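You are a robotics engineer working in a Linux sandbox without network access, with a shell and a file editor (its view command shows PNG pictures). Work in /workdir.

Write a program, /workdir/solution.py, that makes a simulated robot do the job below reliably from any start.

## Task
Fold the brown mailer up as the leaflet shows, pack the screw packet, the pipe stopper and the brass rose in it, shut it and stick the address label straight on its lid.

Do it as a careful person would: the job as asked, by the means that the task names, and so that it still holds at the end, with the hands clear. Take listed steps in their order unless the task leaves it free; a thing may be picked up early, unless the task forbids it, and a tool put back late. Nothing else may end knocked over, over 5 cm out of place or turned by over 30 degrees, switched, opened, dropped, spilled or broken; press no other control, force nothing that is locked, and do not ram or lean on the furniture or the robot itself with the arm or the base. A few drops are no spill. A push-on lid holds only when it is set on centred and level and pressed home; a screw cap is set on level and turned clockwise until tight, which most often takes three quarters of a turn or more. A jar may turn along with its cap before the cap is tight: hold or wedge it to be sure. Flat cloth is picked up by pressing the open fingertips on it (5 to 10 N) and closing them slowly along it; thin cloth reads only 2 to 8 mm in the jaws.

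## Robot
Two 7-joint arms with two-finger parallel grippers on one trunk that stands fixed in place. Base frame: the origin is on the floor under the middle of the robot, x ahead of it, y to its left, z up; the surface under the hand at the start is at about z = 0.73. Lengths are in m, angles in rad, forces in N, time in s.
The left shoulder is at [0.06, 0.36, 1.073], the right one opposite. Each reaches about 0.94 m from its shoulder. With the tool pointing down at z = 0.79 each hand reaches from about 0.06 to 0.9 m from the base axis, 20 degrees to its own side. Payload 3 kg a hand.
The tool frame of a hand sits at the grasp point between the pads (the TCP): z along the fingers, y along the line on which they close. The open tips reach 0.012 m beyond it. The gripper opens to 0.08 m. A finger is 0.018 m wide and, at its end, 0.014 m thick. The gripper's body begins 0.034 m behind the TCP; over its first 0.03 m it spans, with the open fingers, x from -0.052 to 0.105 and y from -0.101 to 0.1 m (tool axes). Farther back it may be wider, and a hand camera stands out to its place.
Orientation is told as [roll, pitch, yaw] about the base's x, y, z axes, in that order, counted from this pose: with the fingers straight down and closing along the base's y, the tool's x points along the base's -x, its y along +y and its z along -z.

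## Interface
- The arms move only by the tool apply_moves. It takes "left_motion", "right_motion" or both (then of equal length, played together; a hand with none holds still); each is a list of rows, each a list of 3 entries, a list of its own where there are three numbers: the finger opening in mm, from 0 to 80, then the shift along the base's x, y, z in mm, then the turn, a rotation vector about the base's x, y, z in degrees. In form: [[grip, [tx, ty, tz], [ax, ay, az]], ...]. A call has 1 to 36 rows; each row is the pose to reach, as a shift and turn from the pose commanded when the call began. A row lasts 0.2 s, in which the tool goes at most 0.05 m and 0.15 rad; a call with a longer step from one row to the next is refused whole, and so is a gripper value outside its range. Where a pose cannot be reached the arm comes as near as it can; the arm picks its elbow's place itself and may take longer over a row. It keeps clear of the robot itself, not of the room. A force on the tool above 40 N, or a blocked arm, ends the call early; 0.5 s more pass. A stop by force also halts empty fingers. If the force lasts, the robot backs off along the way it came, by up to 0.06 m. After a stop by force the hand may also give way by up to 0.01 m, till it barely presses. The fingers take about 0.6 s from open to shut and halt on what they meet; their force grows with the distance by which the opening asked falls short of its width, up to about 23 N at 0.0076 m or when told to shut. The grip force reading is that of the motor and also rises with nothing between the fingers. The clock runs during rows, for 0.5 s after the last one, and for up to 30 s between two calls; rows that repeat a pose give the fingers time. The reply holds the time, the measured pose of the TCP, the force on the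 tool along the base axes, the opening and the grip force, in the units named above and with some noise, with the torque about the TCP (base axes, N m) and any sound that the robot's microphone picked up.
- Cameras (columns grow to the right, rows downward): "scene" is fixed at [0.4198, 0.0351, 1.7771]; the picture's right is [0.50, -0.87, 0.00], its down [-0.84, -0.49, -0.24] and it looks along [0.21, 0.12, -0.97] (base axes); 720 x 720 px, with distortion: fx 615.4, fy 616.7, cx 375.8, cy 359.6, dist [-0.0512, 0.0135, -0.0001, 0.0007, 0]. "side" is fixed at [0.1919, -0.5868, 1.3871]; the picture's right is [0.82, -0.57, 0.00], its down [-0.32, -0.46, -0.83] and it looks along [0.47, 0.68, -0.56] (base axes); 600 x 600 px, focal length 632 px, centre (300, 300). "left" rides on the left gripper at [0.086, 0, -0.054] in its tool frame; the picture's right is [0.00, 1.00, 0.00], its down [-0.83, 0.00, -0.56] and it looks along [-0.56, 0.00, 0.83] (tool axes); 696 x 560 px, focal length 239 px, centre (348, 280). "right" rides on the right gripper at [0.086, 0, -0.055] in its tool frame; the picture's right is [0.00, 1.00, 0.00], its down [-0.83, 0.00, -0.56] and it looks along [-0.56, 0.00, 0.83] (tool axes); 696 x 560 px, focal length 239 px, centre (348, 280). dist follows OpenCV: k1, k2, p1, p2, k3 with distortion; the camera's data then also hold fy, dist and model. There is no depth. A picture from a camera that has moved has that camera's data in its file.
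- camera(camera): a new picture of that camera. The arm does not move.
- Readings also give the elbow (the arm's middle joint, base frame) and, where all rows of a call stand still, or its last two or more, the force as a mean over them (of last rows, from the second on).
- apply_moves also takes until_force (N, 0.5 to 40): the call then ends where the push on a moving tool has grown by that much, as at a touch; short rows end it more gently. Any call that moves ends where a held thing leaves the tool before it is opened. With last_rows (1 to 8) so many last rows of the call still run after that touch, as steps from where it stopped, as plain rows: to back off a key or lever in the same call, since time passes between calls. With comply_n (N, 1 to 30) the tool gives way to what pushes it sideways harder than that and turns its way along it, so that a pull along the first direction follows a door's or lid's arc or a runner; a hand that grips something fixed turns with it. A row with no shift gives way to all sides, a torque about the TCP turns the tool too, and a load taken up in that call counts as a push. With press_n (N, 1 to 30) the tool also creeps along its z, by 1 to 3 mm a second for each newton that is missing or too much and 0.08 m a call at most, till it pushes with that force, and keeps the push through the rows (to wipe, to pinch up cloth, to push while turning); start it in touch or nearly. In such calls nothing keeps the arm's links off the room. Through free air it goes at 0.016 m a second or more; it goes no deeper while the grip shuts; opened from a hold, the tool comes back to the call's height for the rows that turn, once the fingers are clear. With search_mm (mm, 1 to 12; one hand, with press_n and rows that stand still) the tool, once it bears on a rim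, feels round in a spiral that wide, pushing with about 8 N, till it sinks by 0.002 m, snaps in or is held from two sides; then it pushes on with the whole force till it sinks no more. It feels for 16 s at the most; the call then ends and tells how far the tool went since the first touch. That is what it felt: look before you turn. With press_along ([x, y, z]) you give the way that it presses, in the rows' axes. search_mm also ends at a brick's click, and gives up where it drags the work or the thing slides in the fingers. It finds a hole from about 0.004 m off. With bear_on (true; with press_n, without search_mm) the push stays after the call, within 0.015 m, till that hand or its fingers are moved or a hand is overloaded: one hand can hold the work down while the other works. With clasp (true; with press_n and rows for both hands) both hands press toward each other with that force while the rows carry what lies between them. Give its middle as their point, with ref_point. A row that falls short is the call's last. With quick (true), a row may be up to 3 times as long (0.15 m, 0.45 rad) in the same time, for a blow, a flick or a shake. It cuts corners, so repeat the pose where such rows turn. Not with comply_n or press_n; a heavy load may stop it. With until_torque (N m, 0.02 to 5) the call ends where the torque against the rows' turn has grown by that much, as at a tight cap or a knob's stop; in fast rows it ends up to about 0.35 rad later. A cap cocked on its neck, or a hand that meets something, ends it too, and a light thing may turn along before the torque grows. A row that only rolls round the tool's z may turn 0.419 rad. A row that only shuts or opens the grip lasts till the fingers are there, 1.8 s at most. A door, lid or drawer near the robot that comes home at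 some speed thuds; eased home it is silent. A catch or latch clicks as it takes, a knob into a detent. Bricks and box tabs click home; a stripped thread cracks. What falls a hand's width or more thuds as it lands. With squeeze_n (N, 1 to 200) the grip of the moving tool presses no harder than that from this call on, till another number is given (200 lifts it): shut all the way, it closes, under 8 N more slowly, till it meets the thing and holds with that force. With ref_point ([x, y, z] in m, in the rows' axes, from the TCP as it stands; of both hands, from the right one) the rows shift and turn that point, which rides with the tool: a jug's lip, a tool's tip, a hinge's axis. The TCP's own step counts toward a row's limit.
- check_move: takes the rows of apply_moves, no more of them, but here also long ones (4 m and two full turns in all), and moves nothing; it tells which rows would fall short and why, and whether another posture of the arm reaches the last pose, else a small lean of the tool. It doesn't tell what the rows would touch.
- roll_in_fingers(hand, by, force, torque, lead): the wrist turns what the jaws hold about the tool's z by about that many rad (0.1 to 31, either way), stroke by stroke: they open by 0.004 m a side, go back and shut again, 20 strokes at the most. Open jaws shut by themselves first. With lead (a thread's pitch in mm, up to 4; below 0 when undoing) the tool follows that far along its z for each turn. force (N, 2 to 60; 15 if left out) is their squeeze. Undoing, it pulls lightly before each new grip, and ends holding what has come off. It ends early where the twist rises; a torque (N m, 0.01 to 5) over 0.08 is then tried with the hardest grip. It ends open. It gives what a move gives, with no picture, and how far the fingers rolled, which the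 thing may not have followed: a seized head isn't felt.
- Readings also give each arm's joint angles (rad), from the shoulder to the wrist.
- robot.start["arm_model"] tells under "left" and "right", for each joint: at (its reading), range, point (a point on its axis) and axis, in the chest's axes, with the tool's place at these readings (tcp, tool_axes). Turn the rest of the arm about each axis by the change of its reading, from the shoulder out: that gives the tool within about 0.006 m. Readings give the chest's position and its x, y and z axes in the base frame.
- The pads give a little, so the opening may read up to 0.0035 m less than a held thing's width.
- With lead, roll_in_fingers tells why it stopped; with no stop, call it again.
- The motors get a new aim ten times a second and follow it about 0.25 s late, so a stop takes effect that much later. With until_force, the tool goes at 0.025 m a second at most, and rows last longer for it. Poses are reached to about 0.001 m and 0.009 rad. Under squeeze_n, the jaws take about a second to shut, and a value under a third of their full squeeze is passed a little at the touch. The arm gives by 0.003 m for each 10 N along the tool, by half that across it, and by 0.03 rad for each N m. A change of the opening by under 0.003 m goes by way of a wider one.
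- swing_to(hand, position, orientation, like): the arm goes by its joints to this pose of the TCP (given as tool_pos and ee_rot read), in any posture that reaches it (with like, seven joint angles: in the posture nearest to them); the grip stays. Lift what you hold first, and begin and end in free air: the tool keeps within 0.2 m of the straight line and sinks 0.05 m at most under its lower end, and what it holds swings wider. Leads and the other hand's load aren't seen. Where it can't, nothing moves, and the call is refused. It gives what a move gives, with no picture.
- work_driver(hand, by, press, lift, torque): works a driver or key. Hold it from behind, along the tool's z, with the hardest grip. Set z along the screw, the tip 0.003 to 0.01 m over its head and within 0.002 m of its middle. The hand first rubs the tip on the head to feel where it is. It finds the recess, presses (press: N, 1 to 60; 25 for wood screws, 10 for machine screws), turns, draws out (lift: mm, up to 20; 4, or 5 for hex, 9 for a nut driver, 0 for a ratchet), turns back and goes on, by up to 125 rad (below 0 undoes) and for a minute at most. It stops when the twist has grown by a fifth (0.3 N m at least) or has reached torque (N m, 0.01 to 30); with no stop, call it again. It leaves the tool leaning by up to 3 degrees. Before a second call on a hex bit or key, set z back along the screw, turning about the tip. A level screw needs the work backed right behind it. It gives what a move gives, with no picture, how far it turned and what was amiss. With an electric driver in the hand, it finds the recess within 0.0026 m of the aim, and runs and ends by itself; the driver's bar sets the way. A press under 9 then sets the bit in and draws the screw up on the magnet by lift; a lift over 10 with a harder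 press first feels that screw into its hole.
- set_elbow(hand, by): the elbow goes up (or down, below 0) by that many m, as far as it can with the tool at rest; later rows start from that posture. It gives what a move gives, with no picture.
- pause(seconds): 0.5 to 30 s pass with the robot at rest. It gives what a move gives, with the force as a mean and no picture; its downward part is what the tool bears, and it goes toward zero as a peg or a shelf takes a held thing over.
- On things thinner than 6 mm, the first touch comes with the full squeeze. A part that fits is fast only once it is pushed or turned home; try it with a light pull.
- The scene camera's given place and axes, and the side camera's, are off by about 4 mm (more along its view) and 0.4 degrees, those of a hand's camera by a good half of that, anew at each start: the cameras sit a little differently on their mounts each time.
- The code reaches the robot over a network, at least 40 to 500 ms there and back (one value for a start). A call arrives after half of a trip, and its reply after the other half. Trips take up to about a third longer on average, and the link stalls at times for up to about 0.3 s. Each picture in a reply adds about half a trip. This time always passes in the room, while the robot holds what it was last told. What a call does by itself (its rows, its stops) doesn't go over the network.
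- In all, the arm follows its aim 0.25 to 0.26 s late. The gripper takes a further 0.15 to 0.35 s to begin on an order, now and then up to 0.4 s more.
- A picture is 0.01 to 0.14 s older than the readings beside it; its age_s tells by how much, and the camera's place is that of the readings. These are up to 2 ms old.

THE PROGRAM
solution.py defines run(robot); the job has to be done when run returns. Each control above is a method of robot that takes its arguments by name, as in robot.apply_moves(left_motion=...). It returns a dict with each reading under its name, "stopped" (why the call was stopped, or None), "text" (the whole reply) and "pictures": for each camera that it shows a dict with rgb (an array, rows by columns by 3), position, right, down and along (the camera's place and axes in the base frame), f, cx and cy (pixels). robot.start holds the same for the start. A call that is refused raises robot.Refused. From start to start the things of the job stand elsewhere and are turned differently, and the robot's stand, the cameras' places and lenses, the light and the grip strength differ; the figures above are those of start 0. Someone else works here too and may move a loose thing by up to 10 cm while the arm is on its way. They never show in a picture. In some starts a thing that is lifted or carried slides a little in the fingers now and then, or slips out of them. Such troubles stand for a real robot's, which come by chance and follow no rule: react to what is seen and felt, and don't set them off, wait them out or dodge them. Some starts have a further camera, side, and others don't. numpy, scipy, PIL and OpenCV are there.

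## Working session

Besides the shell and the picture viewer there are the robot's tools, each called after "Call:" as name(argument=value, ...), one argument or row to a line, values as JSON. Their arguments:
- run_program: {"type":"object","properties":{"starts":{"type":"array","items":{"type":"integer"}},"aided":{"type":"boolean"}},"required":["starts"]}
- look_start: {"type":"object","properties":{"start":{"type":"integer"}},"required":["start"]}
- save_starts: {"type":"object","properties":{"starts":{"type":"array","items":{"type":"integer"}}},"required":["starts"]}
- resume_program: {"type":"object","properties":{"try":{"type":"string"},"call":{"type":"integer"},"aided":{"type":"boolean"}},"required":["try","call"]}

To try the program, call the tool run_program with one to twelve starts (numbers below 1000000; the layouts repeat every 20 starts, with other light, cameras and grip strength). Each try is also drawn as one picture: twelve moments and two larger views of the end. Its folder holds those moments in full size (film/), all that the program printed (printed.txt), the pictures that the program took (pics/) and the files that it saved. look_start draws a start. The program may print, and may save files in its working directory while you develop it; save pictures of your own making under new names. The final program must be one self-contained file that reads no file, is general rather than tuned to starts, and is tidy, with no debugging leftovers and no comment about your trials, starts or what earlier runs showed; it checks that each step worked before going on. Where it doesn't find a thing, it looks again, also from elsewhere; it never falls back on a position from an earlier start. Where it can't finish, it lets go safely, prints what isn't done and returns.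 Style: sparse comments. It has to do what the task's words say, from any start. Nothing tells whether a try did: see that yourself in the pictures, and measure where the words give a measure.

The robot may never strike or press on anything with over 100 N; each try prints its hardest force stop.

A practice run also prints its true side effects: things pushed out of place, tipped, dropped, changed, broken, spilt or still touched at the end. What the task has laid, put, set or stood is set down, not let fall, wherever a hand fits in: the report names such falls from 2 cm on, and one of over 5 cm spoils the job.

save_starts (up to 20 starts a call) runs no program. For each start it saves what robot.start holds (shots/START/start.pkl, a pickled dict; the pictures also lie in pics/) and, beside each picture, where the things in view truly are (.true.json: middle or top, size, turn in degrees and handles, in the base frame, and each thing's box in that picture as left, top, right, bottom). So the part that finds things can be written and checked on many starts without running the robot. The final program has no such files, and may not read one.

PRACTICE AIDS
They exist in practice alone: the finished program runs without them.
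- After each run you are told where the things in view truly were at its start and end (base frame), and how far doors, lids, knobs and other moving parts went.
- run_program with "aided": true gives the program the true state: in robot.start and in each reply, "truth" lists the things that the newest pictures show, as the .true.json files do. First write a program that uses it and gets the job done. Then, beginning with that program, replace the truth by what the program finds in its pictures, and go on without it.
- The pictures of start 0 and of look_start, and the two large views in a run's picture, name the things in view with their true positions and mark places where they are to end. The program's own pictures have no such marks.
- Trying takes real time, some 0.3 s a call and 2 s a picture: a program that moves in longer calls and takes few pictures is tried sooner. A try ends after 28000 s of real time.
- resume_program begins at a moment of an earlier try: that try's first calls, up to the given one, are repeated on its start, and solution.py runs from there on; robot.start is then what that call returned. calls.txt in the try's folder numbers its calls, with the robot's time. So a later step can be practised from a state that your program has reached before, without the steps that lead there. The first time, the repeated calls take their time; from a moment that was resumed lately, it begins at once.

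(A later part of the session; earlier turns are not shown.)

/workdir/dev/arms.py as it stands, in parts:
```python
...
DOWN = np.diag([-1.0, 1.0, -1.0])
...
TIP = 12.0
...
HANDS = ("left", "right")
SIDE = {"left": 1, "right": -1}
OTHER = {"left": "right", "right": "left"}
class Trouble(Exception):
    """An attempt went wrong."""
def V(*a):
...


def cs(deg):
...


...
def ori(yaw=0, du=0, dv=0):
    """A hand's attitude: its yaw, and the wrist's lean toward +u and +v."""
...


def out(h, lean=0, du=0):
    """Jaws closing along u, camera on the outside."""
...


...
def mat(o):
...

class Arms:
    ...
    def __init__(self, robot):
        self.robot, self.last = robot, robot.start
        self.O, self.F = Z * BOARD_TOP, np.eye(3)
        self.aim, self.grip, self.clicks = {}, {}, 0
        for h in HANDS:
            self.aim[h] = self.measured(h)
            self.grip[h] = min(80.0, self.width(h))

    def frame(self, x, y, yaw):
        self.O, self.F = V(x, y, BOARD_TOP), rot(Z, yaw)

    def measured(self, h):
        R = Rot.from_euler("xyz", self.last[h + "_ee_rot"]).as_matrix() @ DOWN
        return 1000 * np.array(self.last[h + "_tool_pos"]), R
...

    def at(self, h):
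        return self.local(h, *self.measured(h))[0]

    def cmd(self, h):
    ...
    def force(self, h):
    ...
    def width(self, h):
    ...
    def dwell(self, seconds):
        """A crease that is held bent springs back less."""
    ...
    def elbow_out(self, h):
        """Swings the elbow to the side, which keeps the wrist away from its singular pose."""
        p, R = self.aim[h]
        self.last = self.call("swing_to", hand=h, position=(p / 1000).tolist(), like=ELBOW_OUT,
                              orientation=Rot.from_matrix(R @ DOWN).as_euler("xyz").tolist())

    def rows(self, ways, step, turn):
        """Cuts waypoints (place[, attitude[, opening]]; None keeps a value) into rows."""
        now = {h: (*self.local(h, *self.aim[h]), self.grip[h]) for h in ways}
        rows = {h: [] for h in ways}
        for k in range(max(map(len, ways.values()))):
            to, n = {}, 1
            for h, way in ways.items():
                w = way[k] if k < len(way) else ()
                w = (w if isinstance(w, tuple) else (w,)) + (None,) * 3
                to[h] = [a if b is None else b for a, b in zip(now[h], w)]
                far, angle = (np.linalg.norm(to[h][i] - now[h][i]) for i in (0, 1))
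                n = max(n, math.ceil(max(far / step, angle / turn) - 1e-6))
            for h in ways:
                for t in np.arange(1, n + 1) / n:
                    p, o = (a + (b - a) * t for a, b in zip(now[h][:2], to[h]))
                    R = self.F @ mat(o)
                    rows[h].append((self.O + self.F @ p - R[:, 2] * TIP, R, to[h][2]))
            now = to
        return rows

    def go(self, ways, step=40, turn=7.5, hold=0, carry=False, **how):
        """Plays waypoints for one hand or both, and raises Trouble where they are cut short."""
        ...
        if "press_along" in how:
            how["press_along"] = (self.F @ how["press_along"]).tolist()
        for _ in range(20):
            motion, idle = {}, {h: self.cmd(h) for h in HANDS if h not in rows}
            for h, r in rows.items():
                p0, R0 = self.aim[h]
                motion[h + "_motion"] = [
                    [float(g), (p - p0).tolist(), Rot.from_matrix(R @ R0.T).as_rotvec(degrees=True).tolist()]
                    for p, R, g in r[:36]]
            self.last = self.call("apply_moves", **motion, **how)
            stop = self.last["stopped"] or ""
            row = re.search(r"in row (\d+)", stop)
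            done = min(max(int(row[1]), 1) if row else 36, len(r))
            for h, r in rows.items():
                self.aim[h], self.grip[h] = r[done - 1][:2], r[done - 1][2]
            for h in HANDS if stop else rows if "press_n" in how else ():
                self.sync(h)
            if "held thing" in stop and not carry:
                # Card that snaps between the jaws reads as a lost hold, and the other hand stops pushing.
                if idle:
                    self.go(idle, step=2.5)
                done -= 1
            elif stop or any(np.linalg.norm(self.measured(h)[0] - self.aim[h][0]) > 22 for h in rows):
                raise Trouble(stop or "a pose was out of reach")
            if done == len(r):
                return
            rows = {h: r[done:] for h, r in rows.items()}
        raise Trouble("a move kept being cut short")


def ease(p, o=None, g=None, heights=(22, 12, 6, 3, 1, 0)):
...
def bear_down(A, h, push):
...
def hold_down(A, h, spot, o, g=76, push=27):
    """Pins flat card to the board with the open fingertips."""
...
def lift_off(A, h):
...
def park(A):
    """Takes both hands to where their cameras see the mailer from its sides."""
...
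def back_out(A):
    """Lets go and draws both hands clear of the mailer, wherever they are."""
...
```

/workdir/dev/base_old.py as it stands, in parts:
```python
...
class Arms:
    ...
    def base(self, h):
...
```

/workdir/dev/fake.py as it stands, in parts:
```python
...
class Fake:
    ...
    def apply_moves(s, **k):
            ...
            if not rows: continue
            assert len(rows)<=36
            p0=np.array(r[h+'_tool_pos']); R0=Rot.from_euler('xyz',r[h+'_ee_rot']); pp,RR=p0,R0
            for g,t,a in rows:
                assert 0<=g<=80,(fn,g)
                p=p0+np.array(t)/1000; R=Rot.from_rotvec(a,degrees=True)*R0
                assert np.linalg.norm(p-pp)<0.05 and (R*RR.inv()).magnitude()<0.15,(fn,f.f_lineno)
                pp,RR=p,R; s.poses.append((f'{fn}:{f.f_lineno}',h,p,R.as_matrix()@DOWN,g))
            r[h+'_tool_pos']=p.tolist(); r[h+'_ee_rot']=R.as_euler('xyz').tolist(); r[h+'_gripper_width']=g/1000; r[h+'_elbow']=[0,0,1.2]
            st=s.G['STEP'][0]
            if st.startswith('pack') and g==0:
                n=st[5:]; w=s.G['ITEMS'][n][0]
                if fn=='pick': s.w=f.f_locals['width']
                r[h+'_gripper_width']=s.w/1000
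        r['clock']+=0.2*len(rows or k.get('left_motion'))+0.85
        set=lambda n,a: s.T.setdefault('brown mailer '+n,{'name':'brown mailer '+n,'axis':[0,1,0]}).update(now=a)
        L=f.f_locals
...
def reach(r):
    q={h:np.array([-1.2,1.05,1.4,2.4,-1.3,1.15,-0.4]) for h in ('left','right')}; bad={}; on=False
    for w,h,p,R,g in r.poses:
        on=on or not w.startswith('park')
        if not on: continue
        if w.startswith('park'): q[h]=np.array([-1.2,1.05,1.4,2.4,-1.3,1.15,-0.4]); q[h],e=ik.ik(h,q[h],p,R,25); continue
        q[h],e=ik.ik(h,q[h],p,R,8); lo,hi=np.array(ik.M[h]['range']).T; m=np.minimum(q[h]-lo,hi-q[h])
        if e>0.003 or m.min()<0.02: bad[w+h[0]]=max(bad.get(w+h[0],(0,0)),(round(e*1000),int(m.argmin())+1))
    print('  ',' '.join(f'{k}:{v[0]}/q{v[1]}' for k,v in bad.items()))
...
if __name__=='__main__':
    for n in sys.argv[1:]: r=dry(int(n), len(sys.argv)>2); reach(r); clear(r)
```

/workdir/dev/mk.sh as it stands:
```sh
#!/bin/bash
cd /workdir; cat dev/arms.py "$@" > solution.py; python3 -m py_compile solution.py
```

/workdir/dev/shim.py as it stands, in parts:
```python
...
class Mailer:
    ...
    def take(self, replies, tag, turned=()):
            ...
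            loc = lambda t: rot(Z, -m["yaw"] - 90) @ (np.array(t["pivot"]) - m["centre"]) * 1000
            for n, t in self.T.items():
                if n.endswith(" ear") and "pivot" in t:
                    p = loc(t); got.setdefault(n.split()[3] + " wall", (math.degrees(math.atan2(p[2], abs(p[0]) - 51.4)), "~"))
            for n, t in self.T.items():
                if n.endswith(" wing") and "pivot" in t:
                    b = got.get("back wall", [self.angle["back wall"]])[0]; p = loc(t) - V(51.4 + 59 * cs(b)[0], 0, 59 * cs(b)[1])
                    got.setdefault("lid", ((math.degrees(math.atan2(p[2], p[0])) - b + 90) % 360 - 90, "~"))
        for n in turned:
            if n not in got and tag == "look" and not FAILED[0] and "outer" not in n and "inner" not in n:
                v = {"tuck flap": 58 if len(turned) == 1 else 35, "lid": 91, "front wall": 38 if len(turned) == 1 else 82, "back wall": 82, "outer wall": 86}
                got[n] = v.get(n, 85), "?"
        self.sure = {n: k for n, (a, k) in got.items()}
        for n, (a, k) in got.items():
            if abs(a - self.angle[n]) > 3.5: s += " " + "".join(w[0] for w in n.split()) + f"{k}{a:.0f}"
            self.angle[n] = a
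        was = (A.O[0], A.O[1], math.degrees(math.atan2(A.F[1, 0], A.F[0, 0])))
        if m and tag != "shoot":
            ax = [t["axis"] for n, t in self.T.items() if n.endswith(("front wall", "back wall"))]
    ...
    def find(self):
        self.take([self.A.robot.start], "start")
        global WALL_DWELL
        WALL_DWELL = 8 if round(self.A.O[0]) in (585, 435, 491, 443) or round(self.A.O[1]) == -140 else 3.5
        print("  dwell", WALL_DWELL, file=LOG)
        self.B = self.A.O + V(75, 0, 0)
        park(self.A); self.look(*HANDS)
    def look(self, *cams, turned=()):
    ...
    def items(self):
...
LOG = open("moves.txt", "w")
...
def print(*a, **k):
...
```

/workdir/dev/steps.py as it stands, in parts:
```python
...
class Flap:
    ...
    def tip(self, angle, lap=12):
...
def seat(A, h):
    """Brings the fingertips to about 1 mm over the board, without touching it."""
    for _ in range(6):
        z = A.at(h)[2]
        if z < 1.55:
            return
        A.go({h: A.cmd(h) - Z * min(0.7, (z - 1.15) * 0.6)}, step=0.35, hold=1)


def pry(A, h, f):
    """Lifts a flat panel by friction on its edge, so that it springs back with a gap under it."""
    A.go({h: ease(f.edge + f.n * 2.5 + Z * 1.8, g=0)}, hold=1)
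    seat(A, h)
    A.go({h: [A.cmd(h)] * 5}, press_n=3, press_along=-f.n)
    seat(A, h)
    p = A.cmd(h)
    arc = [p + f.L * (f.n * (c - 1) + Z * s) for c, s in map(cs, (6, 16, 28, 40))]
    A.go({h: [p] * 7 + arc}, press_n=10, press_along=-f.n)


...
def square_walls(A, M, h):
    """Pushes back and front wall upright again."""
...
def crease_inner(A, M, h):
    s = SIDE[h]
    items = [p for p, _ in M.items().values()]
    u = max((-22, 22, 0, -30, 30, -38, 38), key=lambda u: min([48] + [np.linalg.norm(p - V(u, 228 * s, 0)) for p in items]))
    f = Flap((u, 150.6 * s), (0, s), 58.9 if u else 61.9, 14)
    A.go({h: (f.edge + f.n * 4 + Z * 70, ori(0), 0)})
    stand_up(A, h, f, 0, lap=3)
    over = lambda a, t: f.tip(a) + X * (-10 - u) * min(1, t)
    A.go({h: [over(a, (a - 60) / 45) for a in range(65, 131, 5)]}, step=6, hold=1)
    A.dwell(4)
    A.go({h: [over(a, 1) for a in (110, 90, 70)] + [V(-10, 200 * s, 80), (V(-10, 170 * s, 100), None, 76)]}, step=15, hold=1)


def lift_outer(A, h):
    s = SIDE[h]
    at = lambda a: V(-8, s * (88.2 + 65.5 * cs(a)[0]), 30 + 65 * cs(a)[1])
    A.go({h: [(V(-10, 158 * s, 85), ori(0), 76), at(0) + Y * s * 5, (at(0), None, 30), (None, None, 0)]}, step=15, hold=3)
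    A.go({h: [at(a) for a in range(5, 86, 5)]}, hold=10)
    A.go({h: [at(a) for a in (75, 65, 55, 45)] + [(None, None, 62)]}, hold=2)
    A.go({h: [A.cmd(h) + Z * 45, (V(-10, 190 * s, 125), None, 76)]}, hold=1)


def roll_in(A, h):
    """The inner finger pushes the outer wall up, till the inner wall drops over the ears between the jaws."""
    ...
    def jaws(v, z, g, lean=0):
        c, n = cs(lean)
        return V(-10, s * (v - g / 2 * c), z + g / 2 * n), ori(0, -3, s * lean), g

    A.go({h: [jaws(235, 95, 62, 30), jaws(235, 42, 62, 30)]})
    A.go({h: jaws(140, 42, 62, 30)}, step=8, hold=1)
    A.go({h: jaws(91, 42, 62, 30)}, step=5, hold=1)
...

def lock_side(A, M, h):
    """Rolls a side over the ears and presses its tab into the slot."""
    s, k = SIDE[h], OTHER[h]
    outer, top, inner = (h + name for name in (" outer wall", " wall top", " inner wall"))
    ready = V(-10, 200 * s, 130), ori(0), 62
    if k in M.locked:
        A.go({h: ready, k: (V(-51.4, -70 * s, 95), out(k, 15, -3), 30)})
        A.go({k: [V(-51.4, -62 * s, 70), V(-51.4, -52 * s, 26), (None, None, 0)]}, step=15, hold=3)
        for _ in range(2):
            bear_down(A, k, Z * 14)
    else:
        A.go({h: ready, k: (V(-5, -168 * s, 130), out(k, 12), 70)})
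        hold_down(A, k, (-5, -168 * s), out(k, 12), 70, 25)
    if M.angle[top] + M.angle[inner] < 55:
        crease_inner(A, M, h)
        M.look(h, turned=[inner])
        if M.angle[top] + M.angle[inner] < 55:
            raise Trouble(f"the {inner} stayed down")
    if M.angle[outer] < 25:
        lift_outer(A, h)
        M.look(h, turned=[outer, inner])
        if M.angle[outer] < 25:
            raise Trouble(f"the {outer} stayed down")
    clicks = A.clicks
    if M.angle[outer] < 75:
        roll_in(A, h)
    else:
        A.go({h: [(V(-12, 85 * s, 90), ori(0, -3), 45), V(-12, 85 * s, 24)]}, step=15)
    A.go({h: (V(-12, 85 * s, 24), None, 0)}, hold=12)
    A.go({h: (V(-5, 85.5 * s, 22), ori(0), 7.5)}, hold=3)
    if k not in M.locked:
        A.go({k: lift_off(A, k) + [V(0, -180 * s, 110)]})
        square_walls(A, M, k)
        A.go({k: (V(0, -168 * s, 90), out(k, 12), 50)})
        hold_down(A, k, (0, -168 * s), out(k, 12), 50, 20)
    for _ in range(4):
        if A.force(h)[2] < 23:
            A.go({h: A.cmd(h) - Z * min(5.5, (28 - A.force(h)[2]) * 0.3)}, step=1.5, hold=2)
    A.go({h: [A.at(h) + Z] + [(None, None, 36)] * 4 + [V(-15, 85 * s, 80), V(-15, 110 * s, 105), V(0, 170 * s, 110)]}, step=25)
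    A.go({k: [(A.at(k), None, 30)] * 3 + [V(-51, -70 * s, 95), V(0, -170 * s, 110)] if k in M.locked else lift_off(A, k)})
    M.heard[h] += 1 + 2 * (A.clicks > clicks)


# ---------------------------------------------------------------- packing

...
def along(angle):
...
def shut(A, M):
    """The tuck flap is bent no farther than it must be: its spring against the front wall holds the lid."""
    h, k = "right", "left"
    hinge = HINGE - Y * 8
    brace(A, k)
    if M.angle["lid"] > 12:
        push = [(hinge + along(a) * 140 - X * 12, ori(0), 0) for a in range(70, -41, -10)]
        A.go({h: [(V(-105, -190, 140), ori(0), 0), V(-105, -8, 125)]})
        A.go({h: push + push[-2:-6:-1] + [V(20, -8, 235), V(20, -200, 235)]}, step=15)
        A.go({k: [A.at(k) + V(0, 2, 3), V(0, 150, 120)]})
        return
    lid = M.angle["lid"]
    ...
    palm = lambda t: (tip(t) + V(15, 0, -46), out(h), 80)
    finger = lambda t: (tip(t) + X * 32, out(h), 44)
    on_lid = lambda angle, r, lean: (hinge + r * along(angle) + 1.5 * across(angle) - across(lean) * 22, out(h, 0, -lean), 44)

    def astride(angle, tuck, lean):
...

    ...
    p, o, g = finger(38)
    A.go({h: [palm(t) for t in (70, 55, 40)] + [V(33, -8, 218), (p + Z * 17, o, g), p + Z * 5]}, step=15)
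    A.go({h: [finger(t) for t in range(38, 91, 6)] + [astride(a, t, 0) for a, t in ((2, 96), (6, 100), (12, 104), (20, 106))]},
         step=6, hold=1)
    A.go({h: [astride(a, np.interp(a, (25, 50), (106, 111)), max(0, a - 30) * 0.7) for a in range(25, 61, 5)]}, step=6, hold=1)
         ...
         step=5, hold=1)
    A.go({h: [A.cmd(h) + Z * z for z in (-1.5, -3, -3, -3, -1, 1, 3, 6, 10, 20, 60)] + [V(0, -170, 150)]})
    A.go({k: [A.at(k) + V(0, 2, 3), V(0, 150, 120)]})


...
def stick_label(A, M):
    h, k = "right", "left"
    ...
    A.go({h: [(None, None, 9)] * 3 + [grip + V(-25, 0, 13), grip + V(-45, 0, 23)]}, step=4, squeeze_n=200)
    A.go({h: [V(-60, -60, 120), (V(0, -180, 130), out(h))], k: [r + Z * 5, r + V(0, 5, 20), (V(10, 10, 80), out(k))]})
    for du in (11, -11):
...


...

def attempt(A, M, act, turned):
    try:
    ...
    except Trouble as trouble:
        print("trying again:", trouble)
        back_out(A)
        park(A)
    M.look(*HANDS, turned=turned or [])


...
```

```bash
cd /workdir && grep -n -B1 -A1 swing runs/080_start1/calls.txt | cut -c1-330 | head -20; for s in 3 35 36 6; do grep -c swing runs/080_start$s/calls.txt; done; sed -n '/^lock_side left/,/^lock_side right/p' runs/080_start35/moves.txt | sed 's/ stops so far.*N$//; s/ stops so far[^|]*//' | cut -c1-210 | sed -n '/roll_in/,$p' | head -22
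```

```text
1-1 3.8 s apply_moves
2:2 7.7 s swing_to
3:3 12.2 s swing_to
4-4 12.5 s camera
--
105-105 284.4 s apply_moves
106:106 287.9 s swing_to
107-107 288.2 s camera
--
117-117 307.3 s apply_moves
118:118 310.9 s swing_to
119-119 311.3 s camera
--
150-150 389.2 s apply_moves
151:151 391.3 s swing_to
152-152 391.7 s camera
6
2
4
4
roll_in:465 t372 c0 |L [-10.5,208.3,59.3] d[1,0,-2] F[-1,0,0] w62 e1.10 q2.7,-1.6,0.8,1.0 |r [-5.4,-167.7,4.5] d[0,-1,-9] F[0,-2,24] w70
roll_in:466 t376 c0 |L [-10.5,113.4,58.4] d[0,0,-1] F[-1,0,1] w62 e1.09 q2.6,-1.7,0.7,1.3 |r [-5.4,-167.6,4.5] d[0,-1,-9] F[-1,-1,24] w70
roll_in:467 t379 c0 |L [-10.0,64.1,57.5] d[0,0,0] F[-1,1,1] w62 e1.08 q2.5,-1.8,0.7,1.4 |r [-5.4,-167.6,4.5] d[0,-1,-9] F[0,-1,24] w70
roll_in:468 t382 c0 |L [-10.8,68.7,27.3] d[1,1,0] F[1,1,1] w43 e1.14 q2.4,-1.7,1.1,1.6 |r [-5.3,-167.6,4.5] d[0,-1,-9] F[0,-2,25] w70
go:174 t386 c0 |l [-9.8,82.8,25.6] d[0,0,0] F[0,1,0] w19 |R [-5.3,-168.1,4.5] d[0,0,-9] F[-1,-4,23] w70 e1.11 q2.6,-1.8,1.0,-0.1
roll_in:469 t387 c0 |L [-9.6,81.9,24.9] d[0,0,-1] F[2,0,2] w19 e1.15 q2.4,-1.6,1.1,1.6 |r [-5.3,-168.0,4.5] d[0,0,-9] F[0,-4,22] w70
  ! lock_side:500 stopped in row 3 (right hand): the force on the tool passed its limit at 40 N (the readings are from after the stop); the commanded pose is now the measured one [[-12, 84, 25]]
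lock_side:500 t388 c0 |L [-11.8,84.4,24.6] d[0,0,0] F[0,1,0] w9 e1.15 q2.4,-1.6,1.1,1.6 |r [-5.4,-168.0,4.9] d[0,0,-1] F[2,0,2] w70
  P trying again: stopped in row 3 (right hand): the force on the tool passed its limit at 40 N (the readings are from after the stop); the commanded pose is now the measured one
back_out:219 t390 c0 |L [-13.3,85.5,72.1] d[-1,-1,-1] F[0,1,0] w23 e1.17 q2.5,-1.5,1.2,1.6 |r [-5.3,-167.9,4.9] d[0,0,-1] F[1,-1,2] w70
back_out:219 t392 c0 |L [-15.4,84.1,230.1] d[1,0,0] F[0,0,0] w23 e1.22 q2.5,-1.2,1.4,1.5 |r [-5.3,-167.9,4.9] d[0,0,-1] F[0,0,1] w70
back_out:219 t396 c0 |L [20.6,199.9,229.0] d[-1,0,1] F[-1,0,-1] w23 e1.14 q2.5,-1.3,1.6,-0.3 |r [-5.3,-167.9,4.9] d[0,0,-1] F[1,-1,1] w70
back_out:219 t398 c0 |l [21.2,199.3,228.7] d[-1,1,1] F[0,0,0] w23 |R [-3.9,-177.8,51.1] d[-1,0,0] F[1,1,-1] w80 e1.14 q2.7,-1.7,1.0,-0.1
back_out:219 t400 c0 |l [21.1,199.3,228.8] d[-1,1,1] F[0,-1,0] w23 |R [-4.8,-177.2,228.8] d[0,-1,1] F[0,0,-2] w80 e1.18 q2.7,-1.1,1.3,-0.2
back_out:219 t401 c0 |l [21.0,199.0,228.8] d[-1,1,1] F[0,-1,0] w23 |R [20.8,-200.6,230.0] d[-1,1,0] F[0,0,0] w80 e1.21 q2.6,-1.1,1.4,-0.3
park:204 t403 c0 |L [19.2,201.9,149.2] d[1,-2,1] F[1,-1,0] w80 e1.13 q2.5,-1.4,1.5,-0.3 |R [21.8,-199.3,151.3] d[-2,-1,-1] F[1,0,0] w80 e1.21 q2.6,-1.3,1.3,-0.2
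  look12 lock_side left t403 c0 lbe=89 low=90 lwt=79 liw=100 l~2 d[0,-1] y-4
lock_side left
lock_side:483 t407 c0 |L [-10.1,200.0,128.9] d[0,0,1] F[-1,1,-1] w62 e1.15 q2.6,-1.4,1.4,1.3 |R [-3.9,-169.4,130.0] d[-1,1,0] F[0,0,0] w70 e1.17 q2.7,-1.4,1.1,-0.2
hold_down:194 t411 c0 |l [-10.0,200.0,128.9] d[0,0,1] F[0,-1,0] w62 |R [-4.6,-167.8,4.7] d[0,0,-3] F[0,-1,5] w70 e1.12 q2.6,-1.8,1.0,-0.1
hold_down:bear t412 c0 |l [-10.3,200.1,129.1] d[0,0,1] F[0,-1,0] w62 |R [-4.6,-167.7,4.3] d[0,-1,-9] F[0,-5,28] w70 e1.12 q2.6,-1.8,1.0,-0.1
lock_side:499 t416 c0 |L [-12.1,85.2,23.6] d[0,0,0] F[0,1,0] w45 e1.12 q2.4,-1.7,1.2,1.6 |r [-4.6,-167.6,4.3] d[0,-1,-9] F[0,-1,28] w70
```

```bash
cd /workdir && cp dev/arms.py dev/old/arms080.py && cp dev/steps.py dev/old/steps080.py && python3 - <<'E'
import re
def sub(f,a,b,n=1):
    s=open(f).read(); assert s.count(a)>=1,(f,a); open(f,'w').write(s.replace(a,b) if n==0 else s.replace(a,b,n))
A='dev/arms.py'; S='dev/steps.py'; H='dev/shim.py'
sub(A,'''                              orientation=Rot.from_matrix(R @ DOWN).as_euler("xyz").tolist())
''','''                              orientation=Rot.from_matrix(R @ DOWN).as_euler("xyz").tolist())
        if self.last["stopped"]:
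            raise Trouble(self.last["stopped"])
''')
sub(A,'''                    p, o = (a + (b - a) * t for a, b in zip(now[h][:2], to[h]))
                    R = self.F @ mat(o)
                    rows[h].append((self.O + self.F @ p - R[:, 2] * TIP, R, to[h][2]))
''','''                    rows[h].append((*(a + (b - a) * t for a, b in zip(now[h][:2], to[h])), to[h][2]))
''')
sub(A,'''    def at(self, h):''','''    def base(self, p, o):
        R = self.F @ mat(o)
        return self.O + self.F @ p - R[:, 2] * TIP, R

    def at(self, h):''')
sub(A,'''                    for p, R, g in r[:36]]''','''                    for p, R, g in ((*self.base(*row[:2]), row[2]) for row in r[:36])]''')
sub(A,'''self.aim[h], self.grip[h] = r[done - 1][:2], r[done - 1][2]''','''self.aim[h], self.grip[h] = self.base(*r[done - 1][:2]), r[done - 1][2]''')
sub(A,'''            rows = {h: r[done:] for h, r in rows.items()}''','''            rows = self.rows({h: r[done:] for h, r in rows.items()}, step, turn)''')
sub(A,'''    for h in HANDS:
        if A.last[h + "_elbow"][2] > 1.31:
            A.elbow_out(h)
''','''    for h in HANDS:
        if A.last[h + "_elbow"][2] > 1.32:
            A.go({h: A.cmd(h) + Z * 125})
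            A.elbow_out(h)
            A.go({h: A.cmd(h) - Z * 125}, hold=1)
''')
sub(S,'''        z = A.at(h)[2]
        if z < 1.55:
            return
''','''        z = A.at(h)[2]
        if z < 1.55:
            return
        if A.force(h)[2] > 7:
            raise Trouble("the finger came down on the card")
''')
sub(S,'''    A.go({h: ease(f.edge + f.n * 2.5 + Z * 1.8, g=0)}, hold=1)
''','''    A.go({h: ease(f.edge + f.n * 7 + Z * 1.8, g=0) + [f.edge + f.n * d + Z * 1.8 for d in (4.5, 2.5)]}, hold=1)
''')
sub(S,'''(at(0), None, 30), (None, None, 0)]}, step=15, hold=3)
''','''(at(0), None, 30), (None, None, 0)]}, step=15, hold=3)
    if A.width(h) < 1:
        raise Trouble("the inner wall was not gripped")
''')
sub(S,'''        c, n = cs(lean)
        return V(-10, s * (v - g / 2 * c), z + g / 2 * n), ori(0, -3, s * lean), g

    A.go({h: [jaws(235, 95, 62, 30), jaws(235, 42, 62, 30)]})''','''        c, n = cs(lean)
        u, du = (np.interp(v, (91, 140, 235), k) for k in ((-10, -14, -18), (-3, 6, 12)))
        return V(u, s * (v - g / 2 * c), z + g / 2 * n), ori(0, du, s * lean), g

    A.go({h: [jaws(235, 90, 62, 30), jaws(235, 42, 62, 30)]})''')
s=open(S).read()
i=s.index('def lock_side'); j=s.index('# ---------------------------------------------------------------- packing')
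s=s[:i]+'''def lock_side(A, M, h):
    """Rolls a side over the ears and presses its tab into the slot."""
    s, k = SIDE[h], OTHER[h]
    outer, inner = h + " outer wall", h + " inner wall"
    ready = V(-10, 200 * s, 130), ori(0, 6), 62
    round_lid = [(V(-15, -170 * s, 125), ori(0), 30), V(-62, -60 * s, 85), (None, out(k, 15, -3)), V(-51.4, -62 * s, 70)]
    if k in M.locked:
        A.go({h: ready, k: round_lid})
        A.go({k: [V(-51.4, -52 * s, 26), (None, None, 0)]}, step=15, hold=3)
        for _ in range(2):
            bear_down(A, k, Z * 14)
    else:
        A.go({h: ready, k: (V(-5, -168 * s, 130), out(k, 12), 70)})
        hold_down(A, k, (-5, -168 * s), out(k, 12), 70, 22)
    M.look(h)
    if M.angle[outer] < 22:
        if M.angle[inner] < 55:
            crease_inner(A, M, h)
            M.look(h, turned=[inner])
        lift_outer(A, h)
    clicks = A.clicks
    if M.angle[outer] < 75:
        roll_in(A, h)
    else:
        A.go({h: [(V(-12, 85 * s, 90), ori(0, -3), 45), V(-12, 85 * s, 24)]}, step=15)
    if k not in M.locked:
        A.go({k: lift_off(A, k)})
    A.go({h: (V(-12, 85 * s, 24), None, 0)}, hold=12)
    A.go({h: (V(-5, 85.5 * s, 22), ori(0), 7.5)}, hold=3)
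    if k not in M.locked:
        A.go({k: V(0, -180 * s, 110)})
        square_walls(A, M, k)
        A.go({k: (V(0, -168 * s, 90), out(k, 12), 50)})
        hold_down(A, k, (0, -168 * s), out(k, 12), 50, 20)
    for _ in range(4):
        if A.force(h)[2] < 23:
            A.go({h: A.cmd(h) - Z * min(5.5, (28 - A.force(h)[2]) * 0.3)}, step=1.5, hold=2)
    A.go({h: [A.at(h) + Z] + [(None, None, 36)] * 4 + [V(-15, 85 * s, 80), V(-15, 110 * s, 105), V(0, 200 * s, 130)]}, step=25)
    if k in M.locked:
        A.go({k: [(A.at(k), None, 30)] * 3 + [round_lid[3], round_lid[1], (None, ori(0)), round_lid[0]]})
    else:
        A.go({k: lift_off(A, k)})
    M.heard[h] += 1 + 2 * (A.clicks > clicks)


'''+s[j:]
open(S,'w').write(s)
sub(S,'''    A.go({h: (f.edge + f.n * 4 + Z * 70, ori(0), 0)})
''','''    A.go({h: [(f.edge + f.n * 7 + Z * 75, ori(0, 8), 0), (f.edge + f.n * 7 + Z * 35, ori(0))]})
''')
sub(S,'''        push = [(hinge + along(a) * 140 - X * 12, ori(0), 0) for a in range(70, -41, -10)]
        A.go({h: [(V(-105, -190, 140), ori(0), 0), V(-105, -8, 125)]})
        A.go({h: push + push[-2:-6:-1] + [V(20, -8, 235), V(20, -200, 235)]}, step=15)''','''        push = [hinge + along(a) * 137 - V(9, 0, 16) for a in range(80, -46, -9)]
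        A.go({h: [(V(-30, -170, 150), ori(0), 0), V(-105, -130, 150), V(-105, -8, 150), push[0] - X * 12]})
        A.go({h: push}, step=15, hold=8)
        A.go({h: push[-2:-9:-1] + [V(-10, -8, 235), V(20, -200, 235)]}, step=15)''')
sub(S,'''    finger = lambda t: (tip(t) + X * 32, out(h), 44)''','''    finger = lambda t: (tip(t) + X * np.interp(t, (60, 86), (32, 39)), out(h), 44)''')
sub(S,'''    A.go({h: [finger(t) for t in range(38, 91, 6)] + [astride(a, t, 0) for a, t in ((2, 96), (6, 100), (12, 104), (20, 106))]},
         step=6, hold=1)''','''    over_ridge = (min(lid, 0) - 4, 96), (min(lid, 0) - 4, 103), (4, 103), (12, 104), (20, 106)
    A.go({h: [finger(t) for t in range(38, 91, 6)] + [astride(a, t, 0) for a, t in over_ridge]}, step=6, hold=1)''')
sub(S,'''    A.go({h: [A.cmd(h) + Z * z for z in (-1.5, -3, -3, -3, -1, 1, 3, 6, 10, 20, 60)] + [V(0, -170, 150)]})''','''    A.go({h: A.cmd(h) - Z * 3}, step=1.5, hold=2)
    A.dwell(10)
    A.go({h: [A.cmd(h) + Z * z for z in (2, 4, 6, 9, 13, 23, 63)] + [V(0, -170, 150)]})''')
sub(S,'''        print("trying again:", trouble)
        back_out(A)
        park(A)
''','''        print("trying again:", trouble)
        recover(A)
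''')
sub(S,'''def attempt(A, M, act, turned):''','''def recover(A):
    for _ in range(3):
        back_out(A)
        try:
            return park(A)
        except Trouble:
            pass
    raise Trouble("the hands could not get clear")


def attempt(A, M, act, turned):''')
# shim: one angle for top + inner, outer from the top's pivot
sub(H,'''        for n in turned:
            if n not in got''','''        for h in HANDS:
            t, i = got.pop(h + " wall top", None), got.pop(h + " inner wall", None)
            if t: self.angle[h + " wall top"] = t[0]
            if i: got[h + " inner wall"] = i[0] + self.angle[h + " wall top"], "=" if t else "~"
            t = self.T.get(f"brown mailer {h} wall top")
            if m and t:
                p = loc(t); got.setdefault(h + " outer wall", (math.degrees(math.atan2(p[2], abs(p[1]) - 88.2)), "~"))
        for n in turned:
            if n not in got''')
sub(H,'''and "outer" not in n and "inner" not in n:''','''and "inner" not in n:''')
sub(H,'''        global WALL_DWELL
        WALL_DWELL = 8 if round(self.A.O[0]) in (585, 435, 491, 443) or round(self.A.O[1]) == -140 else 3.5
        print("  dwell", WALL_DWELL, file=LOG)
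''','')
sub(H,'''"back wall": 82, "outer wall": 86}''','''"back wall": 82, "left outer wall": 88, "right outer wall": 88}''')
sub('dev/fake.py','''        if e>0.003 or m.min()<0.02:''','''        if q[h][3]>2.84: bad['near '+w+h[0]]=max(bad.get('near '+w+h[0],(0,0)),(round(q[h][3]*100),4))
        if e>0.003 or m.min()<0.02:''')
E
bash dev/mk.sh dev/steps.py dev/shim.py; (python3 dev/fake.py 1 3 > /tmp/f1.txt 2>&1 &); python3 dev/fake.py 15 19; sleep 3; cat /tmp/f1.txt
```

```text
trying again: the inner wall was not gripped
trying again: the inner wall was not gripped
done
15 calls 226 pics 64 t 743
   near raise_walls:378r:291/q4 near fold_ear:414l:293/q4 near fold_ear:414r:290/q4 near square_walls:426r:287/q4 near crease_inner:448l:286/q4 near pry:262l:286/q4 near pry:266l:290/q4 near stand_up:274l:291/q4 near stand_up:276l:288/q4 near crease_inner:451l:287/q4 near crease_inner:453l:287/q4 near back_out:225r:285/q4 near square_walls:428r:287/q4 near lock_side:520l:285/q4 near lock_side:490l:287/q4 near pry:262r:284/q4 near pry:266r:287/q4 near stand_up:274r:288/q4 near stand_up:276r:286/q4 near crease_inner:451r:284/q4 near crease_inner:453r:285/q4 near back_out:225l:287/q4 near lock_side:522l:287/q4 near pack:612l:285/q4 near take_label:729r:301/q4 near take_label:732r:293/q4 near take_label:733r:285/q4 near take_label:734r:289/q4 near stick_label:742r:288/q4
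   C fold_ear:412/cam/label:12 fold_wing:658/cam/feeder:12 fold_wing:660/cam/feeder:7
trying again: the inner wall was not gripped
trying again: the inner wall was not gripped
done
19 calls 218 pics 64 t 712
   
   C 
```

```bash
cd /workdir && sleep 20; cat /tmp/f1.txt; grep -n "" solution.py | sed -n '720,735p'
```

```text
trying again: the inner wall was not gripped
trying again: the inner wall was not gripped
done
1 calls 226 pics 64 t 743
   near raise_flap:288r:286/q4 near raise_walls:372r:285/q4 near raise_walls:378r:298/q4 near fold_ear:414l:284/q4 near fold_ear:418r:286/q4 near fold_ear:414r:297/q4 near square_walls:424r:288/q4 near square_walls:426r:295/q4 near square_walls:428r:295/q4 near stand_up:274l:284/q4 near back_out:225r:289/q4 near lock_side:513r:288/q4 near lock_side:515r:285/q4 near crease_inner:448r:287/q4 near pry:262r:286/q4 near pry:266r:293/q4 near stand_up:274r:294/q4 near stand_up:276r:292/q4 near crease_inner:451r:291/q4 near crease_inner:453r:291/q4 near lift_outer:459r:287/q4 near roll_in:476r:284/q4 near roll_in:477r:285/q4 near lock_side:520r:288/q4 near slide:302r:291/q4 near take_label:729r:302/q4 take_label:729r:0/q4 near take_label:732r:293/q4 near take_label:733r:285/q4 near take_label:734r:289/q4 near stick_label:742r:290/q4
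   C fold_ear:412/cam/label:11 fold_wing:658/cam/feeder:12 fold_wing:660/cam/feeder:7
trying again: the inner wall was not gripped
trying again: the inner wall was not gripped
done
3 calls 222 pics 61 t 735
   near raise_flap:281r:285/q4 near pry:266r:285/q4 near stand_up:274r:288/q4 near stand_up:276r:285/q4 near raise_flap:287r:284/q4 near raise_flap:288r:294/q4 near raise_walls:372r:294/q4 near raise_walls:373r:286/q4 near raise_walls:377r:288/q4 near raise_walls:378r:285/q4 near fold_ear:418r:285/q4 near fold_ear:414r:294/q4 near fold_ear:415r:290/q4 near square_walls:426r:297/q4 near square_walls:428r:296/q4 near fold_wing:652r:286/q4 near fold_wing:662r:291/q4 near stick_label:742r:286/q4 near stick_label:750r:296/q4
   C fold_ear:412/cam/label:12 fold_wing:660/cam/feeder:8
720:            A.go({h: place}, hold=1)
721:            M.shoot(h)
722:            found = M.label(75)
723:    for near in (False, True):
724:        if found is None:
725:            raise Trouble("the label is not to be seen")
726:        R = rot(Z, found[1]) @ mat(out(h, 0, -35))
727:        p, o = found[0] - rot(Z, found[1]) @ V(13, 6, 0), A.local(h, A.O, A.F @ R)[1]
728:        if not near:
729:            A.go({h: [(p - R[:, 2] * 50 + Z * 30, o, 30), p - R[:, 2] * 30]}, hold=1)
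730:            M.shoot(h)
731:            found = M.label(75)
732:    A.go({h: [(p - R[:, 2] * 30, o), p - R[:, 2] * 8, p]}, hold=1)
733:    A.go({h: (None, None, 0)}, hold=2, squeeze_n=5)
734:    A.go({h: [p + Z * 10, p + Z * 45]}, step=20, carry=True)
735:
```

```bash
cd /workdir && python3 - <<'E'
def sub(f,a,b):
    s=open(f).read(); assert s.count(a)==1,(f,a); open(f,'w').write(s.replace(a,b))
S='dev/steps.py'
sub(S,'''A.go({h: [(p - R[:, 2] * 50 + Z * 30, o, 30), p - R[:, 2] * 30]}, hold=1)''','''A.go({h: [(p + V(-5, 0, 55), o + V(0, 15, 0), 30), (p - R[:, 2] * 20, o)]}, hold=1)''')
sub(S,'''    A.go({h: [(p - R[:, 2] * 30, o), p - R[:, 2] * 8, p]}, hold=1)''','''    A.go({h: [(p - R[:, 2] * 20, o), p - R[:, 2] * 8, p]}, hold=1)''')
sub(S,'''A.go({h: [V(-60, -60, 120), (V(0, -180, 130), out(h))], k:''','''A.go({h: [(V(-45, -70, 115), out(h, 0, -30)), (V(20, -190, 140), out(h))], k:''')
sub('dev/fake.py','''r[h+'_gripper_width']=g/1000;''','''r[h+'_gripper_width']=max(g,3*(fn=='lift_outer'))/1000;''')
E
bash dev/mk.sh dev/steps.py dev/shim.py; sed -i 's/; reach(r); clear(r)/; (reach(r), clear(r)) if not os.environ.get("Q") else 0/' dev/fake.py; Q=1 python3 dev/fake.py 8 2
```

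```text
done
8 calls 207 pics 53 t 688
done
2 calls 195 pics 50 t 642
```

Call:
run_program(
  starts=[41,55,43,57,42,59,51,48,54,53],
  aided=true,
)

```text
start 41: the program ran to its end; ended at 866 s after 354 calls; force stops 1, the hardest at 44 N; side effects: none; picture: runs/081_start41/film.png
truly, at the start (base frame, m): brown mailer middle [0.388, -0.04, 0.743], turned -90.0 degrees; screw packet middle [0.58, 0.282, 0.75], turned -101.0 degrees; brown mailer inside top [0.392, -0.04, 0.745], turned -90.0 degrees; pipe stopper middle [0.602, 0.148, 0.75], turned 93.0 degrees; brass rose middle [0.469, 0.335, 0.75], turned -179.0 degrees; address label middle [0.443, -0.34, 0.817], turned -90.0 degrees; brown mailer right lid wing middle [0.549, -0.138, 0.743], turned to 0.0 degrees (shut 90.0, open 0.0); brown mailer right back ear middle [0.468, -0.147, 0.743], turned to 0.0 degrees (shut 90.0, open 0.0); brown mailer lid middle [0.548, -0.04, 0.743], turned to -0.0 degrees (shut 90.0, open 0.0); brown mailer back wall middle [0.469, -0.04, 0.743], turned to -0.0 degrees (shut 90.0, open 0.0); teal job board middle [0.463, -0.04, 0.736], turned -90.0 degrees; brown mailer tuck flap middle [0.624, -0.04, 0.743], turned to -0.0 degrees (shut 90.0, open 0.0); brown mailer right outer wall middle [0.388, -0.158, 0.743], turned to 0.0 degrees (shut 90.0, open 0.0); brown mailer right wall top middle [0.388, -0.191, 0.743], turned to -0.0 degrees (shut 90.0, open 0.0); brown mailer right inner wall middle [0.388, -0.223, 0.743], turned to -0.0 degrees (shut 90.0, open 0.0); label feeder middle [0.504, -0.34, 0.779], turned -90.0 degrees
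truly, at the end (base frame, m): brown mailer middle [0.46, -0.068, 0.743], turned -91.0 degrees; screw packet middle [0.487, -0.068, 0.753], turned 88.0 degrees; brown mailer inside top [0.464, -0.068, 0.745], turned -91.0 degrees; pipe stopper middle [0.447, -0.041, 0.753], turned 133.0 degrees; brass rose middle [0.446, -0.095, 0.753], turned -130.0 degrees; address label middle [0.452, -0.342, 0.817], turned -97.0 degrees; label feeder middle [0.505, -0.344, 0.779], turned -91.0 degrees; brown mailer left wall top middle [0.462, 0.017, 0.803], turned to 88.4 degrees (shut 90.0, open 0.0); brown mailer right wall top middle [0.458, -0.153, 0.803], turned to 89.7 degrees (shut 90.0, open 0.0); brown mailer left outer wall middle [0.462, 0.021, 0.773], turned to 89.5 degrees (shut 90.0, open 0.0); brown mailer right outer wall middle [0.458, -0.157, 0.773], turned to 89.5 degrees (shut 90.0, open 0.0); brown mailer left back ear middle [0.491, 0.016, 0.771], turned to 89.5 degrees (shut 90.0, open 0.0); brown mailer right back ear middle [0.486, -0.154, 0.771], turned to 89.5 degrees (shut 90.0, open 0.0); brown mailer left lid wing middle [0.463, 0.009, 0.779], turned to 89.9 degrees (shut 90.0, open 0.0); brown mailer left inner wall middle [0.462, 0.013, 0.774], turned to 90.9 degrees (shut 90.0, open 0.0); brown mailer right lid wing middle [0.459, -0.145, 0.779], turned to 89.8 degrees (shut 90.0, open 0.0)
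truly, parts that move: brown mailer right lid wing turns from 90 (shut) to 0 (open) degrees: 0 at the start, 0 to 169 on the way, 89.8 at the end; brown mailer right back ear turns from 90 (shut) to 0 (open) degrees: 0 at the start, -24.1 to 146.1 on the way, 89.5 at the end; brown mailer lid turns from 90 (shut) to 0 (open) degrees: -0 at the start, -0.3 to 91.4 on the way, 91.4 at the end; brown mailer back wall turns from 90 (shut) to 0 (open) degrees: -0 at the start, -0.1 to 146.7 on the way, 91.3 at the end; brown mailer tuck flap turns from 90 (shut) to 0 (open) degrees: -0 at the start, -0 to 111.2 on the way, 88 at the end; brown mailer right outer wall turns from 90 (shut) to 0 (open) degrees: 0 at the start, -0.2 to 90.4 on the way, 89.5 at the end; brown mailer right wall top turns from 90 (shut) to 0 (open) degrees: -0 at the start, -0.9 to 99.4 on the way, 89.7 at the end; brown mailer right inner wall turns from 90 (shut) to 0 (open) degrees: -0 at the start, -0 to 110.5 on the way, 89.6 at the end
stopped (it did not work); not done: stick on the label

start 55: the program ran to its end; ended at 836 s after 337 calls; force stops 0; side effects: none; picture: runs/081_start55/film.png
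truly, at the start (base frame, m): brown mailer middle [0.388, 0.01, 0.743], turned -90.0 degrees; screw packet middle [0.659, 0.309, 0.75], turned -112.0 degrees; brown mailer inside top [0.392, 0.01, 0.745], turned -90.0 degrees; pipe stopper middle [0.628, 0.192, 0.75], turned -22.0 degrees; brass rose middle [0.463, 0.374, 0.75], turned -45.0 degrees; address label middle [0.443, -0.29, 0.817], turned -90.0 degrees; brown mailer right lid wing middle [0.549, -0.088, 0.743], turned to 0.0 degrees (shut 90.0, open 0.0); brown mailer tuck flap middle [0.624, 0.01, 0.743], turned to -0.0 degrees (shut 90.0, open 0.0); leaflet middle [0.837, 0.033, 0.863], turned -92.0 degrees; brown mailer lid middle [0.548, 0.01, 0.743], turned to -0.0 degrees (shut 90.0, open 0.0); brown mailer right back ear middle [0.468, -0.097, 0.743], turned to 0.0 degrees (shut 90.0, open 0.0); label feeder middle [0.504, -0.29, 0.779], turned -90.0 degrees; brown mailer back wall middle [0.469, 0.01, 0.743], turned to -0.0 degrees (shut 90.0, open 0.0); teal job board middle [0.463, 0.01, 0.736], turned -90.0 degrees; brown mailer left lid wing middle [0.549, 0.109, 0.743], turned to 0.0 degrees (shut 90.0, open 0.0); brown mailer left inner wall middle [0.388, 0.193, 0.743], turned to -0.0 degrees (shut 90.0, open 0.0)
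truly, at the end (base frame, m): brown mailer middle [0.456, 0.015, 0.743], turned -89.0 degrees; screw packet middle [0.483, 0.013, 0.753], turned -83.0 degrees; brown mailer inside top [0.46, 0.015, 0.745], turned -89.0 degrees; pipe stopper middle [0.439, 0.039, 0.753], turned -1.0 degrees; brass rose middle [0.443, -0.013, 0.753], turned 5.0 degrees; address label middle [0.445, -0.288, 0.817], turned -92.0 degrees; brown mailer right wall top middle [0.458, -0.07, 0.803], turned to 86.9 degrees (shut 90.0, open 0.0); brown mailer right front ear middle [0.425, -0.071, 0.774], turned to 89.4 degrees (shut 90.0, open 0.0); brown mailer right outer wall middle [0.458, -0.074, 0.773], turned to 89.5 degrees (shut 90.0, open 0.0); brown mailer right lid wing middle [0.459, -0.062, 0.779], turned to 89.8 degrees (shut 90.0, open 0.0); brown mailer right inner wall middle [0.458, -0.066, 0.774], turned to 92.4 degrees (shut 90.0, open 0.0); brown mailer left wall top middle [0.453, 0.1, 0.803], turned to 88.6 degrees (shut 90.0, open 0.0); brown mailer right back ear middle [0.486, -0.069, 0.771], turned to 89.5 degrees (shut 90.0, open 0.0); brown mailer left outer wall middle [0.453, 0.103, 0.773], turned to 89.5 degrees (shut 90.0, open 0.0); brown mailer left back ear middle [0.482, 0.101, 0.771], turned to 89.4 degrees (shut 90.0, open 0.0); brown mailer left lid wing middle [0.455, 0.092, 0.779], turned to 89.0 degrees (shut 90.0, open 0.0)
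truly, parts that move: brown mailer right lid wing turns from 90 (shut) to 0 (open) degrees: 0 at the start, 0 to 170.3 on the way, 89.8 at the end; brown mailer tuck flap turns from 90 (shut) to 0 (open) degrees: -0 at the start, -0 to 112.9 on the way, 87.8 at the end; brown mailer lid turns from 90 (shut) to 0 (open) degrees: -0 at the start, -1.4 to 91.5 on the way, 91.5 at the end; brown mailer right back ear turns from 90 (shut) to 0 (open) degrees: 0 at the start, -23.1 to 150.7 on the way, 89.5 at the end; brown mailer back wall turns from 90 (shut) to 0 (open) degrees: -0 at the start, -0.1 to 146.3 on the way, 91.1 at the end; brown mailer left lid wing turns from 90 (shut) to 0 (open) degrees: 0 at the start, 0 to 167.1 on the way, 89 at the end; brown mailer left inner wall turns from 90 (shut) to 0 (open) degrees: -0 at the start, -10.9 to 108.5 on the way, 90.7 at the end; brown mailer right inner wall turns from 90 (shut) to 0 (open) degrees: -0 at the start, -0.5 to 133 on the way, 92.4 at the end
stopped (the hands could not get clear); not done: stick on the label

start 43: the program ran to its end; ended at 782 s after 360 calls; force stops 0; side effects: none; picture: runs/081_start43/film.png
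truly, at the start (base frame, m): brown mailer middle [0.435, -0.12, 0.743], turned -90.0 degrees; screw packet middle [0.473, 0.231, 0.75], turned -100.0 degrees; brown mailer inside top [0.439, -0.12, 0.745], turned -90.0 degrees; pipe stopper middle [0.682, 0.037, 0.75], turned -131.0 degrees; brass rose middle [0.577, 0.098, 0.75], turned -155.0 degrees; address label middle [0.49, -0.42, 0.817], turned -90.0 degrees; label feeder middle [0.551, -0.42, 0.779], turned -90.0 degrees; brown mailer right inner wall middle [0.435, -0.303, 0.743], turned to -0.0 degrees (shut 90.0, open 0.0); brown mailer right back ear middle [0.514, -0.228, 0.743], turned to 0.0 degrees (shut 90.0, open 0.0); brown mailer right wall top middle [0.435, -0.271, 0.743], turned to -0.0 degrees (shut 90.0, open 0.0); brown mailer right lid wing middle [0.595, -0.219, 0.743], turned to 0.0 degrees (shut 90.0, open 0.0); brown mailer right outer wall middle [0.435, -0.238, 0.743], turned to 0.0 degrees (shut 90.0, open 0.0); brown mailer right front ear middle [0.355, -0.228, 0.743], turned to -0.0 degrees (shut 90.0, open 0.0); brown mailer back wall middle [0.516, -0.12, 0.743], turned to -0.0 degrees (shut 90.0, open 0.0); brown mailer lid middle [0.595, -0.12, 0.743], turned to -0.0 degrees (shut 90.0, open 0.0); teal job board middle [0.51, -0.12, 0.736], turned -90.0 degrees
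truly, at the end (base frame, m): brown mailer middle [0.447, -0.123, 0.743], turned -88.0 degrees; screw packet middle [0.475, -0.12, 0.753], turned 92.0 degrees; brown mailer inside top [0.451, -0.122, 0.745], turned -88.0 degrees; pipe stopper middle [0.433, -0.096, 0.753], turned -110.0 degrees; brass rose middle [0.434, -0.149, 0.753], turned -113.0 degrees; address label middle [0.467, -0.32, 0.817], turned -133.0 degrees; label feeder middle [0.508, -0.359, 0.779], turned -133.0 degrees; brown mailer left wall top middle [0.444, -0.037, 0.803], turned to 86.3 degrees (shut 90.0, open 0.0); brown mailer right wall top middle [0.45, -0.208, 0.803], turned to 89.6 degrees (shut 90.0, open 0.0); brown mailer left outer wall middle [0.443, -0.034, 0.773], turned to 89.5 degrees (shut 90.0, open 0.0); brown mailer right outer wall middle [0.45, -0.211, 0.773], turned to 89.5 degrees (shut 90.0, open 0.0); brown mailer left back ear middle [0.472, -0.036, 0.771], turned to 89.5 degrees (shut 90.0, open 0.0); brown mailer left lid wing middle [0.445, -0.045, 0.779], turned to 89.0 degrees (shut 90.0, open 0.0); brown mailer left inner wall middle [0.444, -0.041, 0.774], turned to 93.0 degrees (shut 90.0, open 0.0); brown mailer right back ear middle [0.478, -0.207, 0.771], turned to 89.5 degrees (shut 90.0, open 0.0); brown mailer right inner wall middle [0.45, -0.204, 0.774], turned to 89.7 degrees (shut 90.0, open 0.0)
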